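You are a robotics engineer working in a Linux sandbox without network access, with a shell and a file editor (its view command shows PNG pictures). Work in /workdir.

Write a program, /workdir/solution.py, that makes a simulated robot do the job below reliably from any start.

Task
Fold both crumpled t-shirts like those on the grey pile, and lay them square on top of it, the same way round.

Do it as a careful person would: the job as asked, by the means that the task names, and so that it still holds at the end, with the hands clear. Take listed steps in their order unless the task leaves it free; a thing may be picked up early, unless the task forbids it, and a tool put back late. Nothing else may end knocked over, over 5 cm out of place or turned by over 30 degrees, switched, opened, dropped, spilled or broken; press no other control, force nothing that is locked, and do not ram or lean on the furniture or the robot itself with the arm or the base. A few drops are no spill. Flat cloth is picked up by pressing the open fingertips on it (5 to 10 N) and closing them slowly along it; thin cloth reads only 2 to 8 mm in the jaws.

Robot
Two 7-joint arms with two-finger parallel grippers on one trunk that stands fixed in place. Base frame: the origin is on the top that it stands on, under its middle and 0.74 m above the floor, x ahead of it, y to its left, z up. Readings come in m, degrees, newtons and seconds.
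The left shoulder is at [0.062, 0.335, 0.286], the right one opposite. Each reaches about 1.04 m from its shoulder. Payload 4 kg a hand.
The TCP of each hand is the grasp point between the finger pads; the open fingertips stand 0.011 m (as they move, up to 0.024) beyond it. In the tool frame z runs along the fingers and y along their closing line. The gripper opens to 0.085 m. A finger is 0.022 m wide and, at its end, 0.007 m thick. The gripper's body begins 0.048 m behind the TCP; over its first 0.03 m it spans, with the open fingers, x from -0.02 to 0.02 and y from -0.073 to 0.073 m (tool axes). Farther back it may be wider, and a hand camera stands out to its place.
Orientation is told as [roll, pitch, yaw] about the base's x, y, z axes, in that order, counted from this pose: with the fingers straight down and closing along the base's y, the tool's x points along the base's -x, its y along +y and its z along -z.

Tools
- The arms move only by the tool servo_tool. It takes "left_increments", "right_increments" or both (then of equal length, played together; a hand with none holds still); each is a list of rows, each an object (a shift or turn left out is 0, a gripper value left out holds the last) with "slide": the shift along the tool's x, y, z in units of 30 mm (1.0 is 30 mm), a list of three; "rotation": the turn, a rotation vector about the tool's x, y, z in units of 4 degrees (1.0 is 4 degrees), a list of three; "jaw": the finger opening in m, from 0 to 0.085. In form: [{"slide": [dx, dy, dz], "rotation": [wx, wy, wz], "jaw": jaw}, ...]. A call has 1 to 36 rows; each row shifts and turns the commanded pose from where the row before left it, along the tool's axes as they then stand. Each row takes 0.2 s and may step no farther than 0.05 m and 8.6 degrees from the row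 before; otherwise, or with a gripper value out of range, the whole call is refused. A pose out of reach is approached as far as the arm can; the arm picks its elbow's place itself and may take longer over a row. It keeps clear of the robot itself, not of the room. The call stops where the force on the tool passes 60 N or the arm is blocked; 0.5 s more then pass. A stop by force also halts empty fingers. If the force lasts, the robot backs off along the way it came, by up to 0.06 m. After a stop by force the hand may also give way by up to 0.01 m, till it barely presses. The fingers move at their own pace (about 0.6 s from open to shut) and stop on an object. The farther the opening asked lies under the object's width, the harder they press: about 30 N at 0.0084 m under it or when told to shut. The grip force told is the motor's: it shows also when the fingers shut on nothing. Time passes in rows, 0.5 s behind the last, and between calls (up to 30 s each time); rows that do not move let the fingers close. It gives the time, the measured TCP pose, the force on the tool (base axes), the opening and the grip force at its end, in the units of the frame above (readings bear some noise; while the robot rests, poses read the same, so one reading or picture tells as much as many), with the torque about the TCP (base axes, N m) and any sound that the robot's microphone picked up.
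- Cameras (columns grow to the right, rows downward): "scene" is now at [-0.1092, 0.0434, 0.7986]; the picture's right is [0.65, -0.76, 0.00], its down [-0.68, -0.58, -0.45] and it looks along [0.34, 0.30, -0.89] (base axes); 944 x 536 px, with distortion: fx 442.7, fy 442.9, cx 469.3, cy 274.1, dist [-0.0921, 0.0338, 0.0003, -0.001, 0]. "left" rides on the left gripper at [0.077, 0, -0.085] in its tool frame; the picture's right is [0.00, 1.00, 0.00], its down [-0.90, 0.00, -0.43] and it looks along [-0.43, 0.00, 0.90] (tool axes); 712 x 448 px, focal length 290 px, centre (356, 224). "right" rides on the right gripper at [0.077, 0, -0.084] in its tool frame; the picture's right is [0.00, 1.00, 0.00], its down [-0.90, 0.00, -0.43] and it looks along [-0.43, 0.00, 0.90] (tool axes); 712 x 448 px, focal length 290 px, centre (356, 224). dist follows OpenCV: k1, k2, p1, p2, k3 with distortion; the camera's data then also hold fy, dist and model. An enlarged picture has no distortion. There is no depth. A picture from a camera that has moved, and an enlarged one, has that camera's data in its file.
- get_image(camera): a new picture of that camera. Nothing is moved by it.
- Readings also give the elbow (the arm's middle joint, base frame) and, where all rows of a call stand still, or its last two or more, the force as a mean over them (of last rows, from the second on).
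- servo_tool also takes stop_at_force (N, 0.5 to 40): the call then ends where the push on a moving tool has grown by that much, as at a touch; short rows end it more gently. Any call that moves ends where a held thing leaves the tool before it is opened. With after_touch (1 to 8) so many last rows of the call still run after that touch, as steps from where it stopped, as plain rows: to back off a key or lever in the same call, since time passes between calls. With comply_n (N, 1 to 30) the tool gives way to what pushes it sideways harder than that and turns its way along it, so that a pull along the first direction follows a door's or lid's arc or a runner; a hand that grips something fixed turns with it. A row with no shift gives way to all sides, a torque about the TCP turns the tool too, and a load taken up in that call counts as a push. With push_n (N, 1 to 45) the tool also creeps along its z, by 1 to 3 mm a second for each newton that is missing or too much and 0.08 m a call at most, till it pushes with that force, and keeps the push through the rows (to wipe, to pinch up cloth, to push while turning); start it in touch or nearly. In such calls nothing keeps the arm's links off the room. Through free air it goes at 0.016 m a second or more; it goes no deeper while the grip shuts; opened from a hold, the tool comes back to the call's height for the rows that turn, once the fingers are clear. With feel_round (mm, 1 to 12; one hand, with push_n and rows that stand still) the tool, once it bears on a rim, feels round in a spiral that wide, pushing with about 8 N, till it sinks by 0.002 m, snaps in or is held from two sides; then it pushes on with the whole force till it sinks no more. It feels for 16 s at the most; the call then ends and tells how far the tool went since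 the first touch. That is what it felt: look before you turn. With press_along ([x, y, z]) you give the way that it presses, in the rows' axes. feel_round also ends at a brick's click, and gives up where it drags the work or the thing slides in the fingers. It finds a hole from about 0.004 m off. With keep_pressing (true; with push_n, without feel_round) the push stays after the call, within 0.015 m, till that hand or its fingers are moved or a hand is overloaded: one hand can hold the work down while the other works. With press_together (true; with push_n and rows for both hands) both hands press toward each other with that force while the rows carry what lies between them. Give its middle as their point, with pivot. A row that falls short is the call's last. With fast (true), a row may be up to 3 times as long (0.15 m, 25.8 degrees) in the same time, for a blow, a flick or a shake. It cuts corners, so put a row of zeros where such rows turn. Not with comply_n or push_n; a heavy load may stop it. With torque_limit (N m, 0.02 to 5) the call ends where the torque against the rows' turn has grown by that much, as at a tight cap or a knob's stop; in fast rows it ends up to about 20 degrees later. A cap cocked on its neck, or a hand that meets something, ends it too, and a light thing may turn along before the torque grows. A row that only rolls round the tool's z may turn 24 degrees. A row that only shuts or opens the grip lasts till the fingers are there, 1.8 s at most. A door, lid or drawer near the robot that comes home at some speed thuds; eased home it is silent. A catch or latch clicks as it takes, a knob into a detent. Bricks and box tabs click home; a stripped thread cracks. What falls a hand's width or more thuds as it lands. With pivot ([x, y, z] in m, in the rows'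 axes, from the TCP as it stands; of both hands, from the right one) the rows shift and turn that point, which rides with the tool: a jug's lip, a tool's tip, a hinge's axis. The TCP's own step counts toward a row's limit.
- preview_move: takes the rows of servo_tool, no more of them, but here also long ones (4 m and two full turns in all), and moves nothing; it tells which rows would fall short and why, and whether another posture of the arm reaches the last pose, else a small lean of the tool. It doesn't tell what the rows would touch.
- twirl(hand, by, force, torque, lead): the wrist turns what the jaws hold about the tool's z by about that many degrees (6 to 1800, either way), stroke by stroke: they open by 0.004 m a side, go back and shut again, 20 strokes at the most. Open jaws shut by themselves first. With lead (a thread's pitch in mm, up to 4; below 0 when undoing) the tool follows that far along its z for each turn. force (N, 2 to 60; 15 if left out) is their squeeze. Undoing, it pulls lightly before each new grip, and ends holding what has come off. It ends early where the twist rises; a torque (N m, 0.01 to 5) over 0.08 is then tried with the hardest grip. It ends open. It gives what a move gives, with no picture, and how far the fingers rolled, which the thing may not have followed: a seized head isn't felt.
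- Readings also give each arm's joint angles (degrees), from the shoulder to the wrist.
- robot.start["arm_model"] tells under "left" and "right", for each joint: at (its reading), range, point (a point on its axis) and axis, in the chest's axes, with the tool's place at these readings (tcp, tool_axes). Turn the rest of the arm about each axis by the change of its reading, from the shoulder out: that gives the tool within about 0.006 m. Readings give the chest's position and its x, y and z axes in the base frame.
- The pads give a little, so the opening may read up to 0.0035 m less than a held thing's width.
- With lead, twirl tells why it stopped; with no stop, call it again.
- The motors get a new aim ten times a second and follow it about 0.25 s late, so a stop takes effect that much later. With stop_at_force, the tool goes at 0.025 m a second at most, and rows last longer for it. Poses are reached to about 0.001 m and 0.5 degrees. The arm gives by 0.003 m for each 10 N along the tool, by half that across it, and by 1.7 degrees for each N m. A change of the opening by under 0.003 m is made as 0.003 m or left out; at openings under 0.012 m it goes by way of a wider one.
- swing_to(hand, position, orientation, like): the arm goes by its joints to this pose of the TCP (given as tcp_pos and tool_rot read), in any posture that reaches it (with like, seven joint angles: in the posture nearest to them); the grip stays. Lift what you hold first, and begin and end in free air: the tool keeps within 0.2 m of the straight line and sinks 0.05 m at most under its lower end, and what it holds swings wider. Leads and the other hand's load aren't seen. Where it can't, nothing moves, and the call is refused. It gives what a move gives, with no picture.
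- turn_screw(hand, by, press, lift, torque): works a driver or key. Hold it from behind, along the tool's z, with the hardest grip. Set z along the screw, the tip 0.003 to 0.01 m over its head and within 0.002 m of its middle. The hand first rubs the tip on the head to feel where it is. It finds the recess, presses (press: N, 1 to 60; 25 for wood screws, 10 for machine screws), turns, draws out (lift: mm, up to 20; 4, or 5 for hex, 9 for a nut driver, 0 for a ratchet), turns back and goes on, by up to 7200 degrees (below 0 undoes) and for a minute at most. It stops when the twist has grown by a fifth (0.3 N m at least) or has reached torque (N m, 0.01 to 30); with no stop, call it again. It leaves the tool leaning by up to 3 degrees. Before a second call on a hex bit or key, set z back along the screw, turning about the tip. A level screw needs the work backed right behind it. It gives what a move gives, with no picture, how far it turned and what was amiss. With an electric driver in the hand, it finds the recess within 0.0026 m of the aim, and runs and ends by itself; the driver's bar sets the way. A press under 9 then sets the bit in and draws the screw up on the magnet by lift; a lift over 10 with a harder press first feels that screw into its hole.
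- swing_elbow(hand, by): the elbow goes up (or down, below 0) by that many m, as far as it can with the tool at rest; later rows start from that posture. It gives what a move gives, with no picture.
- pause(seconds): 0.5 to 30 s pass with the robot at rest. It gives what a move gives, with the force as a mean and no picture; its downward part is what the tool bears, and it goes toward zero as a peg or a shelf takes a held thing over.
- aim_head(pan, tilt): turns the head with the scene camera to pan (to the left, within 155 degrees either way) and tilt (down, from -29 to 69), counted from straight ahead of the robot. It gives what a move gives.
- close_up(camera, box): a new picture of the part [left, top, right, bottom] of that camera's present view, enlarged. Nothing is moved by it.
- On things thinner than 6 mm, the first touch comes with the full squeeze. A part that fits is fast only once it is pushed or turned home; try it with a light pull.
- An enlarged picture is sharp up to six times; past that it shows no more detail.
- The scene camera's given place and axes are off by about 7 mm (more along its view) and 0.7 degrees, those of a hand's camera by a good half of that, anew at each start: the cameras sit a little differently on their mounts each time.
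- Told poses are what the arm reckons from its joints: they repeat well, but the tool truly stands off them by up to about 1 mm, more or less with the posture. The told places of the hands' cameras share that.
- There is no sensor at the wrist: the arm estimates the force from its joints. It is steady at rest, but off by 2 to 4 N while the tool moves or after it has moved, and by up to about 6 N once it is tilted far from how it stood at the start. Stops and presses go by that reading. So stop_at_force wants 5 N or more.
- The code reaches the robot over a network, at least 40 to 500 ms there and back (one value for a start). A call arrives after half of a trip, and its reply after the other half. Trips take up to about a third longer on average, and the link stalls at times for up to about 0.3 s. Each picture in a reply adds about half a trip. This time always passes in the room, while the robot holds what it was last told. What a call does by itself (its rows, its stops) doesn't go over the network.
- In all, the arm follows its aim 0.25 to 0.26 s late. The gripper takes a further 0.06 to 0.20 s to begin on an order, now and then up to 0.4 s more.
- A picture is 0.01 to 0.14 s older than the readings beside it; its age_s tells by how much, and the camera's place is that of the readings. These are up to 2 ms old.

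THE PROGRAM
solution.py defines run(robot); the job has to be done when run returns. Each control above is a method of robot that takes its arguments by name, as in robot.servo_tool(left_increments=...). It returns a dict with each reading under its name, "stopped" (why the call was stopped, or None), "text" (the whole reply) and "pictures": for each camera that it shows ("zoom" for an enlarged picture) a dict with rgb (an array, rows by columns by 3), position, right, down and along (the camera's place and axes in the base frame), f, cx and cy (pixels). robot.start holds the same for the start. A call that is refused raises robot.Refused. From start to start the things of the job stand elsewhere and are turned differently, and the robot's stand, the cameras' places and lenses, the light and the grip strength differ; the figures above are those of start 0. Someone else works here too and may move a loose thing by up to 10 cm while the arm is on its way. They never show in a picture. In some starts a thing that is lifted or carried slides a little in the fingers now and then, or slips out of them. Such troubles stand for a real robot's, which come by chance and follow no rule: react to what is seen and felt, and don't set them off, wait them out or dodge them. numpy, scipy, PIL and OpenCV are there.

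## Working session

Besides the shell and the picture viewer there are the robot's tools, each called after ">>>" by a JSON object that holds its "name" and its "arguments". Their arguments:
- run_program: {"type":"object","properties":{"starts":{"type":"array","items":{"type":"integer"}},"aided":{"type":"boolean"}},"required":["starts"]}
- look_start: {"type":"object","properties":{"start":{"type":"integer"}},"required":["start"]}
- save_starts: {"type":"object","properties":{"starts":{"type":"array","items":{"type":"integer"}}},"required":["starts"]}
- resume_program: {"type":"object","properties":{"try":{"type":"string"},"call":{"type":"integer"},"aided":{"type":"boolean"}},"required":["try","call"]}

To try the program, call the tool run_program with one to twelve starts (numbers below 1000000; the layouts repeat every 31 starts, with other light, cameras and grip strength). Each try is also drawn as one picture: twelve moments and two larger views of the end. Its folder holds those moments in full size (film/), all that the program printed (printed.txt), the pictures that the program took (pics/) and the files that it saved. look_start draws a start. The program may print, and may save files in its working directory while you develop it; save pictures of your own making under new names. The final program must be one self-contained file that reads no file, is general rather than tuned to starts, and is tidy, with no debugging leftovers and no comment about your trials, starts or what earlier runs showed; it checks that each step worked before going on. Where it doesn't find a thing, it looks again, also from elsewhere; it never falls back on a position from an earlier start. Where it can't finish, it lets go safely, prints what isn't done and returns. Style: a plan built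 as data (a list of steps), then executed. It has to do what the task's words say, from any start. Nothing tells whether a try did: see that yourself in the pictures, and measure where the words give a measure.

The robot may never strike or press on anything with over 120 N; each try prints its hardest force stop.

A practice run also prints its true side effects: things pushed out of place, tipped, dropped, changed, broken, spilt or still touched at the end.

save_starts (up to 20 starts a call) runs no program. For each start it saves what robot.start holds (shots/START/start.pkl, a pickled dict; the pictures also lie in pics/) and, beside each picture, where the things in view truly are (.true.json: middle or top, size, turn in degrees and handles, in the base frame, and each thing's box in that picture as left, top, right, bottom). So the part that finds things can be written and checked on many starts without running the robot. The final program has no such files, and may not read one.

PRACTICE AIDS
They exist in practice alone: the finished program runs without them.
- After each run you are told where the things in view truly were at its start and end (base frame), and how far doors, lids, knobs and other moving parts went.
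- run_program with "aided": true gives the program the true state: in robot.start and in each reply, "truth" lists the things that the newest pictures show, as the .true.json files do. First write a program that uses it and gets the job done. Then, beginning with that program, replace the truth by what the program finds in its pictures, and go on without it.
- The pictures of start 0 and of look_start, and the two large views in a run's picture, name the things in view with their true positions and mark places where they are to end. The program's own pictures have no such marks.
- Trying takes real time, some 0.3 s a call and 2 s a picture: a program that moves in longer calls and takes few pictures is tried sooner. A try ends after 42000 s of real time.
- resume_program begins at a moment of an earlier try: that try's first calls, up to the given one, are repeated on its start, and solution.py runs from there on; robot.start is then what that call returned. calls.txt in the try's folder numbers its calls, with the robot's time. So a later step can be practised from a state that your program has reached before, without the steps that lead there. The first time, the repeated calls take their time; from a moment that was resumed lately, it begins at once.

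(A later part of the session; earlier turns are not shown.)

View /workdir/dev/a.png

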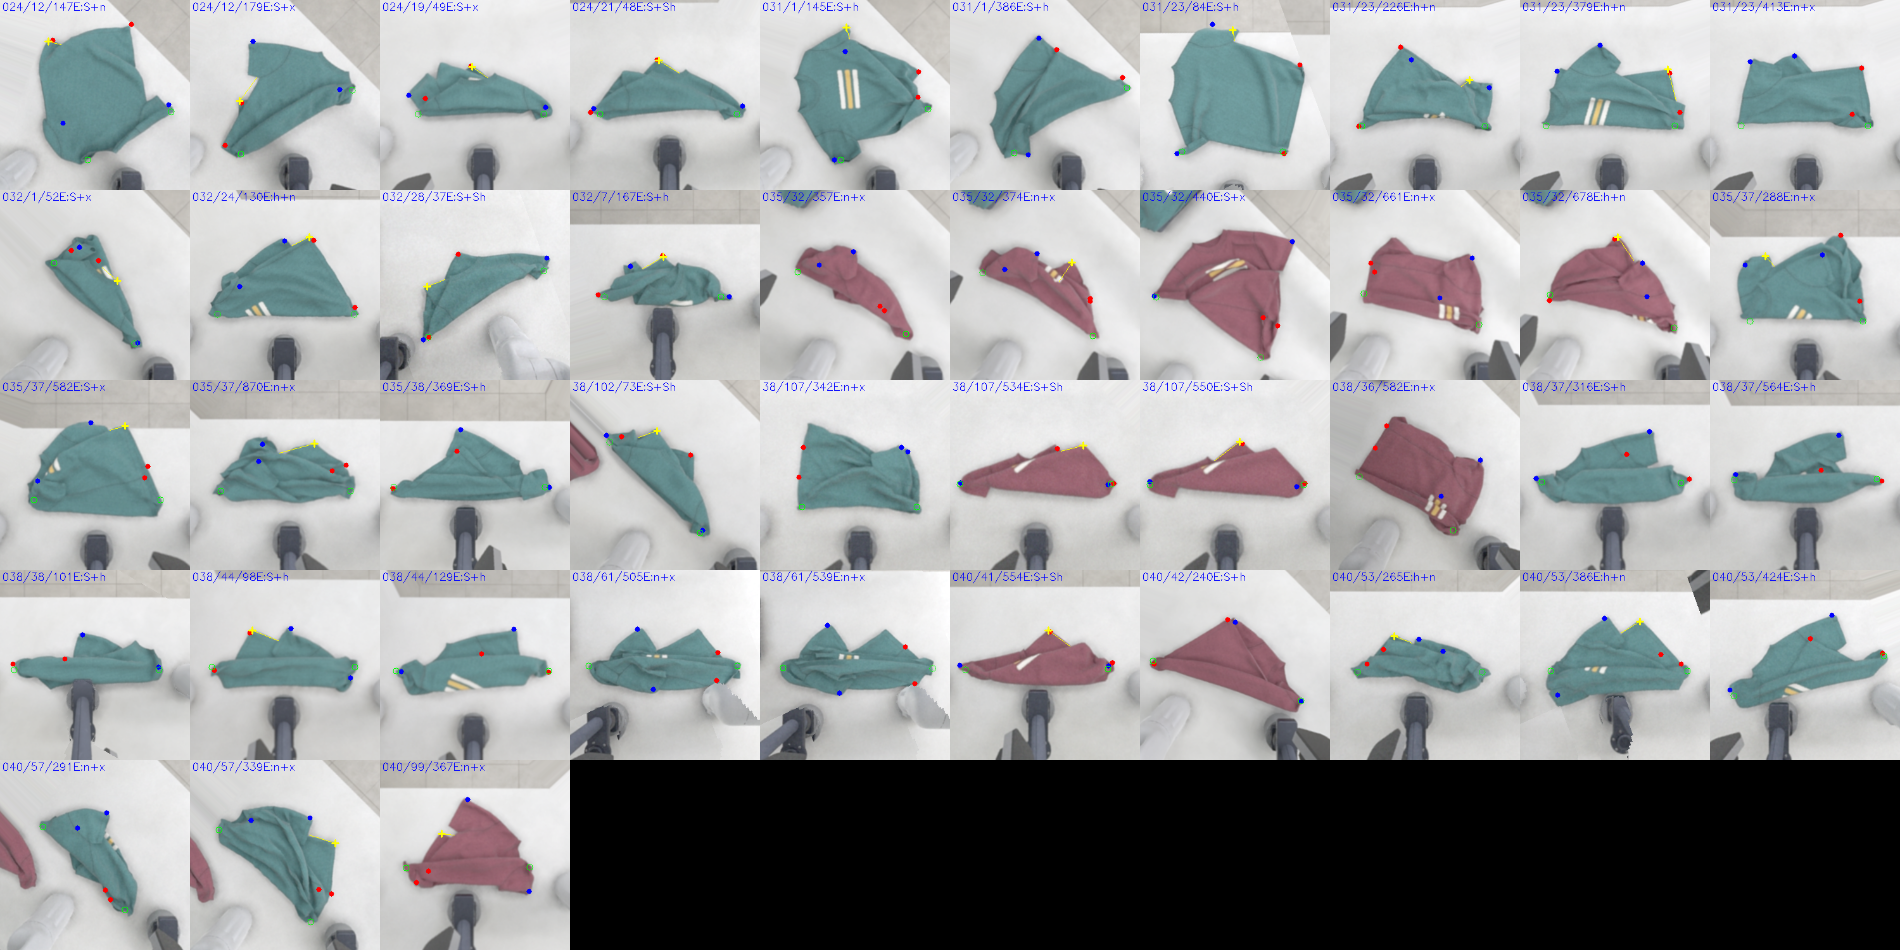

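```bash
cd /workdir && wc -l src/*.py && cat src/50_job.py
```

```text
  434 src/10_arms.py
  190 src/20_sight.py
  220 src/25_shirt.py
  143 src/30_moves.py
  153 src/35_eyes.py
  201 src/40_places.py
  426 src/50_job.py
 1767 total


# ------------------------------------------------------------------ the job

SHIRT_NAMES = ("the first shirt", "the second shirt")
PILE_TOP, FOLDED_THICKNESS, FLAT_HEIGHT, ROUNDED_EDGE = 0.04, 0.025, 0.005, 0.007
# For each kind of move: how wide the fingers take the cloth, and how far they draw aside in letting it go.
GRIPS = {"haul": (0.035, 0.012), "ends": (0.035, 0.012), "sleeves": (0.035, 0.012), "hem": (0.045, 0.035),
         "tuck": (0.03, 0.012), "stack": (0.055, 0.012)}
MOST_REFOLDS = 2
TROUBLES = (Setback, ValueError, IndexError, cv2.error)  # the latter come of a picture that makes no sense


class Spoilt(Setback):
    """A shirt no longer lies as the next step needs it, and has to be spread anew."""

    def __init__(self, shirt, flaw):
        super().__init__(f"{shirt.name} {flaw}")
        self.shirt = shirt


class Job:
    """The steps of the job, each of which looks first and checks its result."""

    def __init__(self, robot):
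        self.arms = Arms(robot)
        self.eyes = Eyes(self.arms)
        self.shirts, self.stacked, self.in_hand = [], [], None
        self.pile = self.pile_pose = self.pile_shape = None
        self.home = self.stacking_pose = self.work_poses = None

    # -------------------------------------------------------------- finding the things

    def survey(self):
        things = []
        for seen in self.eyes.look_round():
            things += seen
            coloured = [thing for thing in things if thing[0] is not None]
            shirts = coloured[:1] + [thing for thing in coloured if not same_colour(thing[0], coloured[0][0])][:1]
            piles = [thing for thing in things if thing[0] is None]
            if len(shirts) == 2 and piles:
                break
        else:
            raise Setback("the two shirts and the pile are not all to be seen")
        self.pile = Garment("the pile", None, piles[0][1], PILE_TOP)
        shirts.sort(key=lambda thing: norm(thing[1] - self.pile.middle))
        self.shirts = [Garment(name, tint, middle, FLAT_HEIGHT) for name, (tint, middle, _) in zip(SHIRT_NAMES, shirts)]
        for shirt in self.shirts:
            self.eyes.sight(shirt)

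    def calibrate(self):
        for hand in HANDS:
            self.eyes.calibrate(hand, min(self.shirts, key=lambda shirt: norm(shirt.middle - parked_pose(hand)[0][:2])))

    def measure_pile(self):
        print_frame, low, high = self.eyes.sight(self.pile, 0.45).packet()
        self.pile.pile_under_print = Frame((low + high) / 2, 0)
        length, width = (high - low) / 2 + ROUNDED_EDGE
        self.pile_shape = filled(mirrored([(-length, width), (length, width)]))
        self.pile_pose = self.home = print_frame.carrying(self.pile.pile_under_print)

    def choose_places(self):
        self.stacking_pose, self.work_poses = stacking_place(self.eyes.table, self.home, self.pile_shape,
                                                             PILE_TOP + FOLDED_THICKNESS)

    def find_pile(self):
        """Takes the pile's pose from the print of the shirt on its top; gives the sighting."""
        uppermost = ([self.pile] + self.stacked)[-1]
        sighting = self.eyes.sight(uppermost, 0.45)
        self.pile_pose = sighting.packet()[0].carrying(uppermost.pile_under_print)
        return sighting

    @property
    def top(self):
        return PILE_TOP + FOLDED_THICKNESS * len(self.stacked)

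    def within_pile(self, points):
        """How far points lie within the pile's edges."""
        return (self.pile_shape.max(0) - np.abs(self.pile_pose.local(points))).min(-1)

    def site(self, but, reserved=()):
        """The table with all that lies on it, but for one garment."""
        things = [(shirt.footprint, 0.07) for shirt in self.shirts if shirt is not but and shirt not in self.stacked]
        if but is not self.pile:
            things.append((self.pile_pose.place(self.pile_shape), self.top + 0.01))
        return Site(self.eyes.table, things, reserved)

    # -------------------------------------------------------------- handling cloth

    def carry(self, move, shirt, sighting, fits):
        """Pinches the shirt, takes it along the first of the fits that will do, and lets it go."""
        arms, (opening, sweep) = self.arms, GRIPS[move]
        opening += 0.01 * min(shirt.misses, 2)
        shirt.misses += 1
        paths = arms.go_to_start(fits, opening)
        seen_again = shirt.doubted_at is not None and norm(shirt.middle - shirt.doubted_at) < 0.005
        if not (seen_again or all(self.eyes.still_there(hand, shirt, sighting) for hand in paths)):
            shirt.doubted_at = shirt.middle
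            raise Setback(f"{shirt.name} seems to have been moved")
        self.in_hand = shirt
        if not arms.pinch({hand: keys[1] for hand, keys in paths.items()}, opening):
            raise Setback("the fingers did not catch the cloth")
        shirt.middle, shirt.let_go_at = np.mean([keys[i].tip[:2] for keys in paths.values() for i in (-2, -4)], 0), None
        self.put_down(move, {hand: keys[2:] for hand, keys in paths.items()}, sweep)

    def put_down(self, move, paths, sweep):
        """Takes the shirt in hand along the paths and lets go of it before their last key."""
        shirt = self.in_hand
        halt = {"haul": -4, "ends": -2, "sleeves": -2}.get(move, 0)
        self.arms.follow({hand: keys[:halt] for hand, keys in paths.items()})
        if move == "haul":
            self.arms.raise_elbow(*paths)
        elif halt:
            self.draw_onto_table(shirt)
        self.arms.follow({hand: keys[halt:-1] for hand, keys in paths.items()})
        self.arms.release({hand: keys[-2] for hand, keys in paths.items()}, shirt.middle, sweep)
        self.in_hand, shirt.misses, shirt.height = None, 0, FLAT_HEIGHT
        shirt.let_go_at = np.array([keys[-2].tip[:2] for keys in paths.values()])
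        shirt.moves.append(move)
        self.arms.follow({hand: keys[-1:] for hand, keys in paths.items()})

    def draw_onto_table(self, shirt):
        """Raises both hands till the shirt that they drag no longer hangs over the table's edge."""
        between = np.mean([self.arms.tip(hand)[:2] for hand in HANDS], 0)
        for _ in range(6):
            if not self.eyes.hangs_over_edge(shirt, Frame(between, bearing(shirt.middle - between))):
                return
            self.arms.follow({hand: [self.arms.key(hand).moved(0.028 * UP)] for hand in HANDS})

    def let_go(self):
        """Frees the hands wherever they are; a shirt that hangs from one is laid on the table first."""
        arms = self.arms
        holding = [hand for hand in HANDS if self.in_hand and arms.holds(hand) and arms.tip(hand)[2] > 0.06][:1]
        empty = [hand for hand in HANDS if hand not in holding]
        arms.set_jaws([hand for hand in empty if arms.opening(hand) < LET_GO], LET_GO)
        arms.follow({hand: [arms.key(hand).moved(excess(HOVER - arms.tip(hand)[2]) * UP)] for hand in HANDS})
        for hand in empty:
            arms.park(hand)
        for hand in holding:
            site, start = self.site(self.in_hand), arms.key(hand)
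            hauls = sorted(site.hauls(hand, start.tip[:2], trails_between_hands(site)), key=first)
            fits = [fit_leans({hand: with_hover([start] + trail_keys(hand, start, route, trail))[1:]}, site.room)
                    for _, route, trail in hauls[:10]]
            self.in_hand.middle = BETWEEN_HANDS
            self.put_down("haul", {hand: min(fits, key=lambda fit: fit.cost).paths[hand][1:]}, GRIPS["haul"][1])
        self.in_hand = None

    def haul_fits(self, sighting, tip, site, trails, height=0.0):
        """Ways to take a shirt by one point and trail it out along one of the trails."""
        closing = bearing(tip - sighting.middle)
        return easiest([(cost + twist / 45, haul_ways(hand, at(tip, height), closing + twist, route, trail))
                        for hand in HANDS for cost, route, trail in site.hauls(hand, tip, trails) for twist in (0, 90)],
                       Room(site.table.walls) if height else site.room, 60)

    def hauls(self, shirt, sighting, tips, site, trails):
        """The fits for hauling a shirt: by each of its tips that lies beside the pile, then from the pile's top."""
        for tip in tips + [sighting.middle]:
            if self.within_pile(tip) < -0.035:
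                yield self.haul_fits(sighting, tip, site, trails)
        cloth = sighting.inner_cloth()
        spot = cloth[norm(cloth - self.pile_pose.place((0.05, -0.045))).argmin()]
        if self.within_pile(spot) > 0.015:
            yield self.haul_fits(sighting, spot, site, trails, max(self.top - 0.005 * shirt.misses, PILE_TOP))

    def ends_fits(self, grips, site, facing=None):
        """Ways to hang a shirt by two points and trail it out; the side that looks toward 'facing' comes up."""
        held = Frame(grips.mean(0), wrap(bearing(grips[1] - grips[0]) + 90, 180) if facing is None else facing)
        length = hanging_length(grips)

        def ways(goal, spare):
            hem = Frame(goal.place((length - 0.015 - excess(-spare), 0)), goal.collar + 180)
            if (layings := ends_ways(held, grips, goal, spare)) and any(
                    ease(feasible_fits(hem_ways(hem, HALF_BODY, body), site.room)) < 20 for _, body in self.work_poses):
                yield from layings

        return easiest([(cost + (goal.collar / 50) ** 2, ways(goal, spare))
                        for cost, goal, spare in unfolding_poses(site, length)], site.room, 80)

    def hem_fits(self, hem, site):
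        """Ways to hang a shirt by its hem and lay it flat where it can be folded."""
        return easiest([(cost, hem_ways(*hem, body)) for cost, body in self.work_poses], site.room)

    def make_best_move(self, shirt, sighting, moves):
        """Makes the first of the moves (name, fits) that the arms can make; a later one where that keeps failing."""
        possible = list(itertools.islice((move for move in moves if move[1]), 1 + shirt.misses // 2))
        if not possible:
            raise Setback(f"the arms find no way to take {shirt.name}")
        move, fits = possible[-1]
        self.carry(move, shirt, sighting, fits)

    # -------------------------------------------------------------- the steps for a shirt

    def make_room(self, index):
        """Takes the shirt that is still to come out of the room that this one and the pile will need."""
        reserved = [min(self.work_poses, key=first)[1].place(FLAT_SHIRT),
                    BETWEEN_HANDS + grid((-0.2, -0.25), (0.2, 0.26), 0.05)]
        reserved += [Frame(spot, self.home.collar).place(self.pile_shape)
                     for spot in np.linspace(self.home.origin, self.stacking_pose.origin, 8)]
        for shirt in self.shirts[index + 1:]:
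            for _ in range(4):
                sighting, site = self.eyes.sight(shirt), self.site(shirt, reserved)
                if site.taken.query(shirt.footprint)[0].min() > 0.02:
                    break
                hauls = self.hauls(shirt, sighting, sighting.tips(), site, trails_aside(site, shirt.middle))
                self.make_best_move(shirt, sighting, (("haul", fits) for fits in hauls))
            else:
                raise Setback(f"{shirt.name} is still in the way")

    def ready_to_fold(self, sighting, site):
        body = sighting.body()
        return (body is not None and all(sighting.is_open(body, side) for side in (-1, 1))
                and all(tuck_fits(body, side, sighting.fold_grips(body, side), site) for side in (-1, 1))
                and stack_fits(body, self.stacking_pose, self.top, site.table, 0.012))

    def spreading_moves(self, shirt, sighting, site):
        """The moves that bring a shirt nearer to lying flat and face up, the most direct first.

        Hauled by one end, a shirt shows another; laid out by two ends, it shows a third, and in the end both
        sleeves. Laid out by those, it shows its hem, and by the hem it lies flat. The sleeves also turn it over.
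        """
        done = [None] + shirt.moves
        held = None if done[-1] in ("tuck", "stack") else shirt.let_go_at
        last = None if held is None else done[-1]
        if last == "hem" and sighting.fills(body := sighting.frame_from(held)) and done[-6:].count("sleeves") < 3:
            facing = body.collar + 180 * sighting.shows_print()
            for half_span in (0.2, 0.15, 0.11):
                yield "sleeves", self.ends_fits(sighting.sleeves(body, half_span), site, facing)
        hem = sighting.hem(held) if last in ("ends", "sleeves") else None
        if hem and site.table.margin(hem[0].place(mirrored([(0, hem[1])]))).min() > 0:
            yield "hem", self.hem_fits(hem, site)
        if hem and done[-3:] != ["ends"] * 3:
            for facing in (sighting.frame_from(held).collar, None):
                yield "ends", self.ends_fits(sighting.tips_near(held), site, facing)
        elif done[-2:] != ["ends"] * 2:
            for grips in sighting.end_pairs(held):
                yield "ends", self.ends_fits(grips, site)
        for fits in self.hauls(shirt, sighting, sighting.tips(held), site, trails_between_hands(site)):
            yield "haul", fits

    def spread(self, index):
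        """Gets a shirt flat and face up between the hands."""
        shirt = self.shirts[index]
        shirt.tucked = []
        for _ in range(16):
            sighting, site = self.eyes.sight(shirt), self.site(shirt)
            if self.ready_to_fold(sighting, site):
                return
            self.make_best_move(shirt, sighting, self.spreading_moves(shirt, sighting, site))
        raise Setback(f"{shirt.name} does not come to lie flat")

    def tuck_sides(self, index):
        """Folds both sides with their sleeves under, first the one farther from the table's edge."""
        shirt = self.shirts[index]
        while True:
            sighting, site = self.eyes.sight(shirt), self.site(shirt)
            body = sighting.body()
            sides = [side for side in (-1, 1) if side not in shirt.tucked]
            if not (body and all(sighting.is_tucked(body, side) for side in shirt.tucked)):
                raise Spoilt(shirt, "has a side that does not lie as it should")
            if not sides:
                return
            side = min(sides, key=lambda side: side * body.across @ site.table.normals[0])
            fits = tuck_fits(body, side, sighting.fold_grips(body, side), site)
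            if not fits or shirt.misses > 2:
                raise Spoilt(shirt, "cannot be folded where it lies")
            self.carry("tuck", shirt, sighting, fits)
            shirt.tucked.append(side)

    def stack(self, index):
        """Doubles a tucked shirt onto the pile."""
        shirt = self.shirts[index]
        sighting = self.eyes.sight(shirt)
        body = sighting.body()
        if body is None or not all(sighting.is_tucked(body, side) for side in (-1, 1)):
            raise Spoilt(shirt, "has come unfolded")
        self.find_pile()
        fits = stack_fits(sighting.strip(body), self.pile_pose, self.top, self.eyes.table)
        if not fits or shirt.misses > 2:
            raise Spoilt(shirt, "cannot be carried from where it lies")
        self.carry("stack", shirt, sighting, fits)

    def inspect(self, index):
        """Checks the shirt on top of the pile; one that is not neat is folded anew."""
        shirt, pile = self.shirts[index], self.pile_pose
        self.stacked = self.shirts[:index]
        shirt.middle, shirt.height = pile.origin, self.top + 0.015
        sighting = self.eyes.sight(shirt, 0.45)
        if flaw := sighting.flaw_on(pile, self.pile_shape, [below.tint for below in [self.pile] + self.stacked]):
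            if shirt.moves.count("stack") <= MOST_REFOLDS or sighting.stripe() is None:
                raise Spoilt(shirt, flaw)
            print(f"Not done well: {shirt.name} {flaw}")
        print_frame = sighting.packet()[0]
        shirt.pile_under_print = Frame(print_frame.local(pile.origin), pile.collar - print_frame.collar)
        self.stacked.append(shirt)

    def take_off(self, index):
        """Takes a shirt that is to be folded anew off the pile, and checks the one that lay under it."""
        shirt = self.shirts[index]
        if shirt.moves[-1:] == ["stack"]:
            sighting, site = self.eyes.sight(shirt), self.site(shirt)
            hauls = self.hauls(shirt, sighting, sighting.tips(), site, trails_between_hands(site))
            self.make_best_move(shirt, sighting, (("haul", fits) for fits in hauls))
            if index > 0:
                self.inspect(index - 1)

    # -------------------------------------------------------------- the steps for the pile

    def tow_pile(self, stop):
        """Slides the bare pile by its top, pressing firmly enough that the lower shirt comes along."""
        ahead = 0.03 * unit(stop - self.pile_pose.origin)
        ways = tow_ways(self.pile_pose.origin + ahead, stop + ahead, PILE_TOP)
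        fits = feasible_fits(ways, self.site(self.pile).room)
        (hand, (_, start, end, above)), = self.arms.go_to_start(fits, 0.06).items()
        self.arms.follow({hand: [start.moved(0.025 * UP, speed=0.2)]})
        self.arms.touch_down(hand, 0.04)
        pressed = (self.arms.tip(hand)[2] - 0.008 - PILE_TOP) * UP
        self.arms.follow({hand: [start.moved(pressed)] * 3 + [end.moved(pressed)] * 2 + [above]})

    def push_pile(self, shift, height=0.001):
        """Pushes the pile by the side of one grey shirt, as nearly by that shift as the fingers keep their hold."""
        square = Frame(np.zeros(2), self.home.collar)
        way = square.local(shift)
        axis = np.abs(way).argmax()
        way[1 - axis] = np.clip(way[1 - axis], -0.27 * abs(way[axis]), 0.27 * abs(way[axis]))
        inward = np.sign(way[axis]) * (square.along, square.across)[axis]
        start = self.pile_pose.origin - inward * (self.pile_shape[:, axis].max() - 0.004)
        options = [(8 / level + 10 / share, push_ways(start, start + share * square.place(way), inward, height, level))
                   for level in (1, 0.4, 0.15) for share in (1, 0.6)]
        paths = self.arms.go_to_start(easiest(options, self.site(self.pile).room), WIDE_OPEN)
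        self.arms.follow({hand: [key.for_open_fingers() for key in keys[1:]] for hand, keys in paths.items()})

    def lag(self, sighting):
        """How far the lower grey shirt shows beside the upper one."""
        local = self.pile_pose.local(sighting.outline)
        return self.pile_pose.place(local.min(0) + local.max(0)) - self.pile_pose.origin

    def slide_pile(self, goal, within):
        """Brings the pile to a place; less exactly where it resists or the arms find no way to nudge it."""
        sighting = self.find_pile()
        for attempt in range(8):
            lag, lenient = self.lag(sighting), self.pile.misses or attempt > 3
            lagging = not self.stacked and not lenient and norm(lag) > 0.022
            if not lagging and norm(self.pile_pose.origin - goal.origin) < (0.03 if lenient else within):
                self.pile.misses = 0
                return
            self.pile.misses += 1
            stop = next_stop(self.pile_pose, goal.origin, self.pile_shape, self.eyes.table, 0.25)
            if lagging:
                self.push_pile(lag, PILE_TOP - 0.014)
            elif self.stacked:
                self.push_pile(stop - self.pile_pose.origin)
            else:
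                self.tow_pile(stop)
            sighting = self.find_pile()
            self.pile.misses = 0
        raise Setback("the pile does not slide to its place")

    def fetch_pile(self):
        """Brings the pile within reach of both hands; where someone else has moved it, its place has moved too."""
        left_at = self.pile_pose.origin
        self.find_pile()
        if not self.pile.misses and norm(self.pile_pose.origin - left_at) > 0.03:
            self.home = Frame(self.home.origin + self.pile_pose.origin - left_at, self.home.collar)
        self.slide_pile(self.stacking_pose, 0.014)

    def return_pile(self):
        if self.home:
            self.slide_pile(self.home, 0.022)

    def withdraw(self):
        if not all([self.arms.park(hand) for hand in HANDS]):
            raise Setback("the hands are not clear")


@dataclass
class Step:
    title: str
    action: callable
    arguments: tuple = ()


def make_plan(job):
    plan = [Step("find the shirts and the pile", job.survey),
            Step("calibrate the hands' cameras", job.calibrate),
            Step("measure the pile", job.measure_pile),
            Step("choose where to fold", job.choose_places)]
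    for index, name in enumerate(SHIRT_NAMES):
        plan += [Step(f"make room for {name}", job.make_room, (index,)),
                 Step(f"have {name} on the table", job.take_off, (index,)),
                 Step(f"spread {name}", job.spread, (index,)),
                 Step(f"fold the sides of {name} under", job.tuck_sides, (index,)),
                 Step(f"have the pile within reach for {name}", job.fetch_pile),
                 Step(f"lay {name} on the pile", job.stack, (index,)),
                 Step(f"check {name} on the pile", job.inspect, (index,))]
    return plan + [Step("put the pile back in its place", job.return_pile),
                   Step("take the hands away", job.withdraw)]


def execute(plan, job, tries=8):
    """Runs the steps in turn, trying again after a setback; gives the steps that are left undone."""
    index, setbacks = 0, [0] * len(plan)
    while index < len(plan) and setbacks[index] < tries:
        step = plan[index]
        try:
            step.action(*step.arguments)
            index += 1
        except TROUBLES as setback:
            print(f"Setback in '{step.title}': {setback}")
            setbacks[index] += 1
            if isinstance(setback, Spoilt) and setbacks[index] < tries:
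                index = [step.arguments for step in plan].index((job.shirts.index(setback.shirt),))
            for _ in range(tries):
                try:
                    job.let_go()
                    break
                except TROUBLES as further:
                    print(f"Setback in letting go: {further}")
    return plan[index:]


def run(robot):
    job = Job(robot)
    plan = make_plan(job)
    for steps in (plan[:-2], plan[-2:-1], plan[-1:]):  # the last two are due whatever came before
        for step in execute(steps, job):
            print(f"Not done: {step.title}")
```

```bash
cd /workdir && cat src/25_shirt.py
```

```text
# ------------------------------------------------------------------ the shirt's pattern

@dataclass
class Frame:
    """Axes on a garment: 'along' runs toward its collar and 'across' to the left of that."""
    origin: np.ndarray
    collar: float

    @property
    def along(self):
        return heading(self.collar)

    @property
    def across(self):
        return left_of(self.along)

    def place(self, local):
        return self.origin + np.asarray(local) @ [self.along, self.across]

    def local(self, points):
        return (points - self.origin) @ np.transpose([self.along, self.across])

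    def carrying(self, local):
        return Frame(self.place(local.origin), self.collar + local.collar)


def mirrored(half):
    half = np.array(half, float)
    return np.vstack([half * [1, -1], half[::-1]])


def filled(polygon, step=0.03):
    """Points on and within a polygon."""
    points = grid(polygon.min(0), polygon.max(0), step)
    inside = [cv2.pointPolygonTest(np.float32(polygon), point.tolist(), False) > 0 for point in points]
    return np.vstack([resampled(polygon, step), points[inside]])


# A flat t-shirt, counted from the middle of its hem.
HALF_BODY, ARMPIT, STRIPE, LENGTH = 0.157, 0.25, 0.262, 0.418
PATTERN = mirrored([(0, HALF_BODY), (ARMPIT, HALF_BODY), (0.255, 0.19), (0.32, 0.215), (0.4, 0.065), (LENGTH, 0.05)])
# Where the sides are folded under: narrower than the result, since the folds ease while it hangs.
FOLD_AT_HEM, FOLD_AT_SHOULDER = 0.084, 0.081
TUCKED_LEVELS = np.arange(0.05, 0.34, 0.02)
# Where the tucked shirt is taken to be doubled, and how far behind the pile's middle the fingers then end.
WAIST, WAIST_SPREAD, FOLD_BEHIND_MIDDLE = 0.189, 0.042, 0.09
TOLERANCE, STICKING_OUT = 0.025, 0.015  # what is allowed in a folded shirt


class Sighting:
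    """A garment as it lies in a chart."""

    def __init__(self, chart, patch, table):
        self.chart, self.patch, self.table = chart, patch, table
        self.outline = chart.outline(patch)
        self.middle = chart.places[patch].mean(0)
        self.hidden = chart.sample(ndimage.binary_dilation(~chart.seen, iterations=3), self.outline) > 0.5

    def covers(self, points):
        return self.chart.sample(self.patch, points) > 0.5

    def extent(self, start, direction):
        """How far the cloth reaches from a point on it."""
        steps = np.arange(0, 0.5, 0.001)
        return steps[np.argmin(self.covers(start + steps[:, None] * direction))]

    def on_print(self, points):
        return self.chart.sample(self.patch & (self.chart.stripe | (self.chart.light > -0.38)), points) > 0.5

    def shows_print(self):
        return (self.chart.stripe & self.patch).sum() * self.chart.cell ** 2 > 0.0001

    def stripe(self):
        """A frame on the print's yellow stripe, if all of it shows; the collar may lie either way."""
        for patch in self.chart.patches(self.chart.stripe & self.patch, 0.001)[:1]:
            points = self.chart.places[patch]
            variances, axes = np.linalg.eigh(np.cov(points.T))
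            if np.sqrt(12 * variances[1]) > 0.1:
                return Frame(points.mean(0), bearing(axes[:, 0]))
        return None

    def body(self):
        """The frame of a shirt that lies face up at its full length, else None."""
        frame = self.stripe()
        if frame is None:
            return None
        above, below = (self.extent(frame.origin, side * frame.along) for side in (1, -1))
        if above > below:
            frame, above, below = Frame(frame.origin, frame.collar + 180), below, above
        if not (0.115 < above < 0.17 and STRIPE - 0.04 < below < STRIPE + 0.03):
            return None
        body, offsets = Frame(frame.place((-STRIPE, 0)), frame.collar), []
        for side in (-1, 1):
            half = np.median(self.half_widths(body, side, (0.06, 0.08, 0.1)))
            if half > 0.04 and not self.overhangs(body, side, [0.08]).all():
                offsets.append(side * (half - (HALF_BODY if half > 0.122 else FOLD_AT_HEM)))
        frame.collar -= np.degrees(np.mean(offsets or 0) / (STRIPE - 0.08))
        return Frame(frame.place((-STRIPE, 0)), frame.collar)

    def half_widths(self, body, side, levels):
        return np.array([self.extent(body.place((level, 0)), side * body.across) for level in levels])

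    def overhangs(self, body, side, levels):
        """At which of those levels that side of the body reaches the table's edge."""
        return self.table.margin(body.place(np.c_[levels, side * self.half_widths(body, side, levels)])) < 0.003

    def is_open(self, body, side):
        """Whether that side of the body lies spread out, up to its shoulder."""
        levels = (0.06, 0.13, 0.2)
        lacking = HALF_BODY - self.half_widths(body, side, levels)
        return (((np.abs(lacking) < 0.025) | self.overhangs(body, side, levels) & (lacking > 0)).all()
                and self.extent(body.place((STRIPE, side * FOLD_AT_SHOULDER)), body.along) > 0.125)

    def is_tucked(self, body, side):
        """Whether that side of the body is folded under, with nothing sticking out."""
        widths = self.half_widths(body, side, TUCKED_LEVELS)
        return 0.055 < widths.min() and widths.max() < 0.11

    def strip(self, body):
        """The frame along the middle between the two tucked sides."""
        left, right = (self.half_widths(body, side, TUCKED_LEVELS) for side in (1, -1))
        slope, offset = np.polyfit(TUCKED_LEVELS, (left - right) / 2, 1)
        return body.carrying(Frame((0, offset), np.degrees(slope)))

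    def fills(self, body):
        """Whether the cloth covers the body of a shirt in that frame, as far as it lies on the table."""
        points = body.place(filled(mirrored([(0, 0.14), (0.33, 0.14)]), 0.01))
        return self.covers(points[self.table.margin(points) > 0]).mean() > 0.88

    def fold_grips(self, body, side):
        """Where to take a flat shirt to tuck a side under: near the hem and near the shoulder."""
        hem = STRIPE - self.extent(body.place((STRIPE, side * 0.05)), -body.along)
        return body.place([(hem + 0.035, side * FOLD_AT_HEM), (0.35, side * FOLD_AT_SHOULDER)])

    def packet(self):
        """The frame on the stripe of a folded shirt, with the corners of its outline in that frame."""
        frame = self.stripe()
        if frame is None:
            raise Setback("the print of the folded shirt does not show")
        if frame.local(self.middle)[0] < 0:
            frame.collar += 180
        local = frame.local(self.outline)
        return frame, local.min(0), local.max(0)

    def flaw_on(self, pile, shape, tints_below):
        """What is amiss with a folded shirt on a pile of that shape and those tints, if anything."""
        stripe, local, half = self.stripe(), pile.local(self.outline), shape.max(0)
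        low, high = local.min(0), local.max(0)
        if stripe is None or pile.local(stripe.origin)[0] > 0 or abs(pile.local(stripe.origin)[1]) > TOLERANCE:
            return "does not show its front in the middle"
        below = ndimage.binary_opening(np.any([self.chart.cloth(tint) for tint in tints_below], 0), iterations=3)
        below = pile.local(self.chart.places[below & (self.table.margin(self.chart.places) > 0)])
        beyond = np.maximum(below - high, low - below).max(1)
        if (np.abs([high - half, low + half, high - low - 2 * half]).max() > TOLERANCE
                or ((TOLERANCE < beyond) & (beyond < TOLERANCE + 0.01)).sum() * self.chart.cell ** 2 > 0.0003):
            return "does not match the pile's edges"
        sides = np.array([self.half_widths(pile, side, np.arange(-0.09, 0.075, 0.01)) for side in (-1, 1)])
        if (sides.max(1) - np.median(sides, 1)).max() > STICKING_OUT:
            return "sticks out at a side"
        filling = cv2.contourArea(np.float32(local)) / np.prod(high - low)
        if filling < 0.77 or abs(wrap(stripe.collar - pile.collar, 180)) > 10:
            return "does not lie square"
        return None

    def hem(self, held):
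        """The frame on the edge across from the two points held, with its half width, if it is as wide as a hem."""
        frame = self.frame_from(held)
        for turn in (0, -7, 7, -14, 14):
            along, across = Frame(frame.origin, frame.collar + turn).local(self.outline).T
            widths = [np.ptp(across[along > along.max() - depth]) for depth in (0.035, 0.055, 0.075)]
            if 0.28 < widths[0] and widths[-1] < min(0.335, widths[0] + 0.025):
                along[along < along.max() - 0.07] = -np.inf
                corners = self.outline[[np.argmax(along + side * across) for side in (-1, 1)]]
                return self.frame_from(corners), norm(corners[1] - corners[0]) / 2
        return None

    def tips(self, held=None):
        """Points just within the outline's tips, the farthest first: from the middle, or from where it was held."""
        distance = norm(self.outline - self.middle)
        peaks = np.flatnonzero(distance == ndimage.maximum_filter1d(distance, 25, mode="wrap"))
        cloth = self.chart.places[self.patch]
        tips = [cloth[norm(cloth - self.outline[i]) < 0.028].mean(0) for i in peaks[np.argsort(-distance[peaks])]]
        if held is not None and len(held) == 1:
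            tips.sort(key=lambda tip: -norm(tip - held[0]))
        elif held is not None:
            tips.sort(key=lambda tip: -abs((tip - held[0]) @ left_of(held[1] - held[0])))
        return [tip for tip in tips if self.table.margin(tip) > 0.015] or [self.middle]

    def tips_near(self, points):
        tips = np.array(self.tips())
        return tips[norm(tips[:, None] - points).argmin(0)]

    def end_pairs(self, held=None):
        """The two tips farthest apart or, after two were held, the tip farthest aside with each of those."""
        tips = self.tips(held)
        if held is None or len(held) == 1:
            pairs = [max(itertools.product(tips, repeat=2), key=lambda pair: norm(pair[1] - pair[0]))]
        elif abs(self.frame_from(held).local(tips[0])[0]) > 0.1:
            pairs = [(tips[0], end) for end in self.tips_near(held)]
        else:
            return []
        pairs.sort(key=lambda pair: -norm(pair[1] - pair[0]))
        return [np.array(pair) for pair in pairs if norm(pair[1] - pair[0]) > 0.34]

    def frame_from(self, ends):
        """The frame on the line between two points, looking toward the cloth."""
        frame = Frame(ends.mean(0), bearing(ends[1] - ends[0]) - 90)
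        return Frame(frame.origin, frame.collar + 180 * (frame.local(self.middle)[0] < 0))

    def inner_cloth(self):
        """Points well within the cloth and the table."""
        cloth = self.chart.places[ndimage.distance_transform_edt(self.patch) * self.chart.cell > 0.016]
        return np.vstack([cloth[self.table.margin(cloth) > 0.018], self.middle])

    def sleeves(self, body, half_span):
        """Where to take a flat shirt by its sleeves."""
        cloth = self.inner_cloth()
        return cloth[norm(cloth[:, None] - body.place(mirrored([(0.315, half_span)]))).argmin(0)]
```

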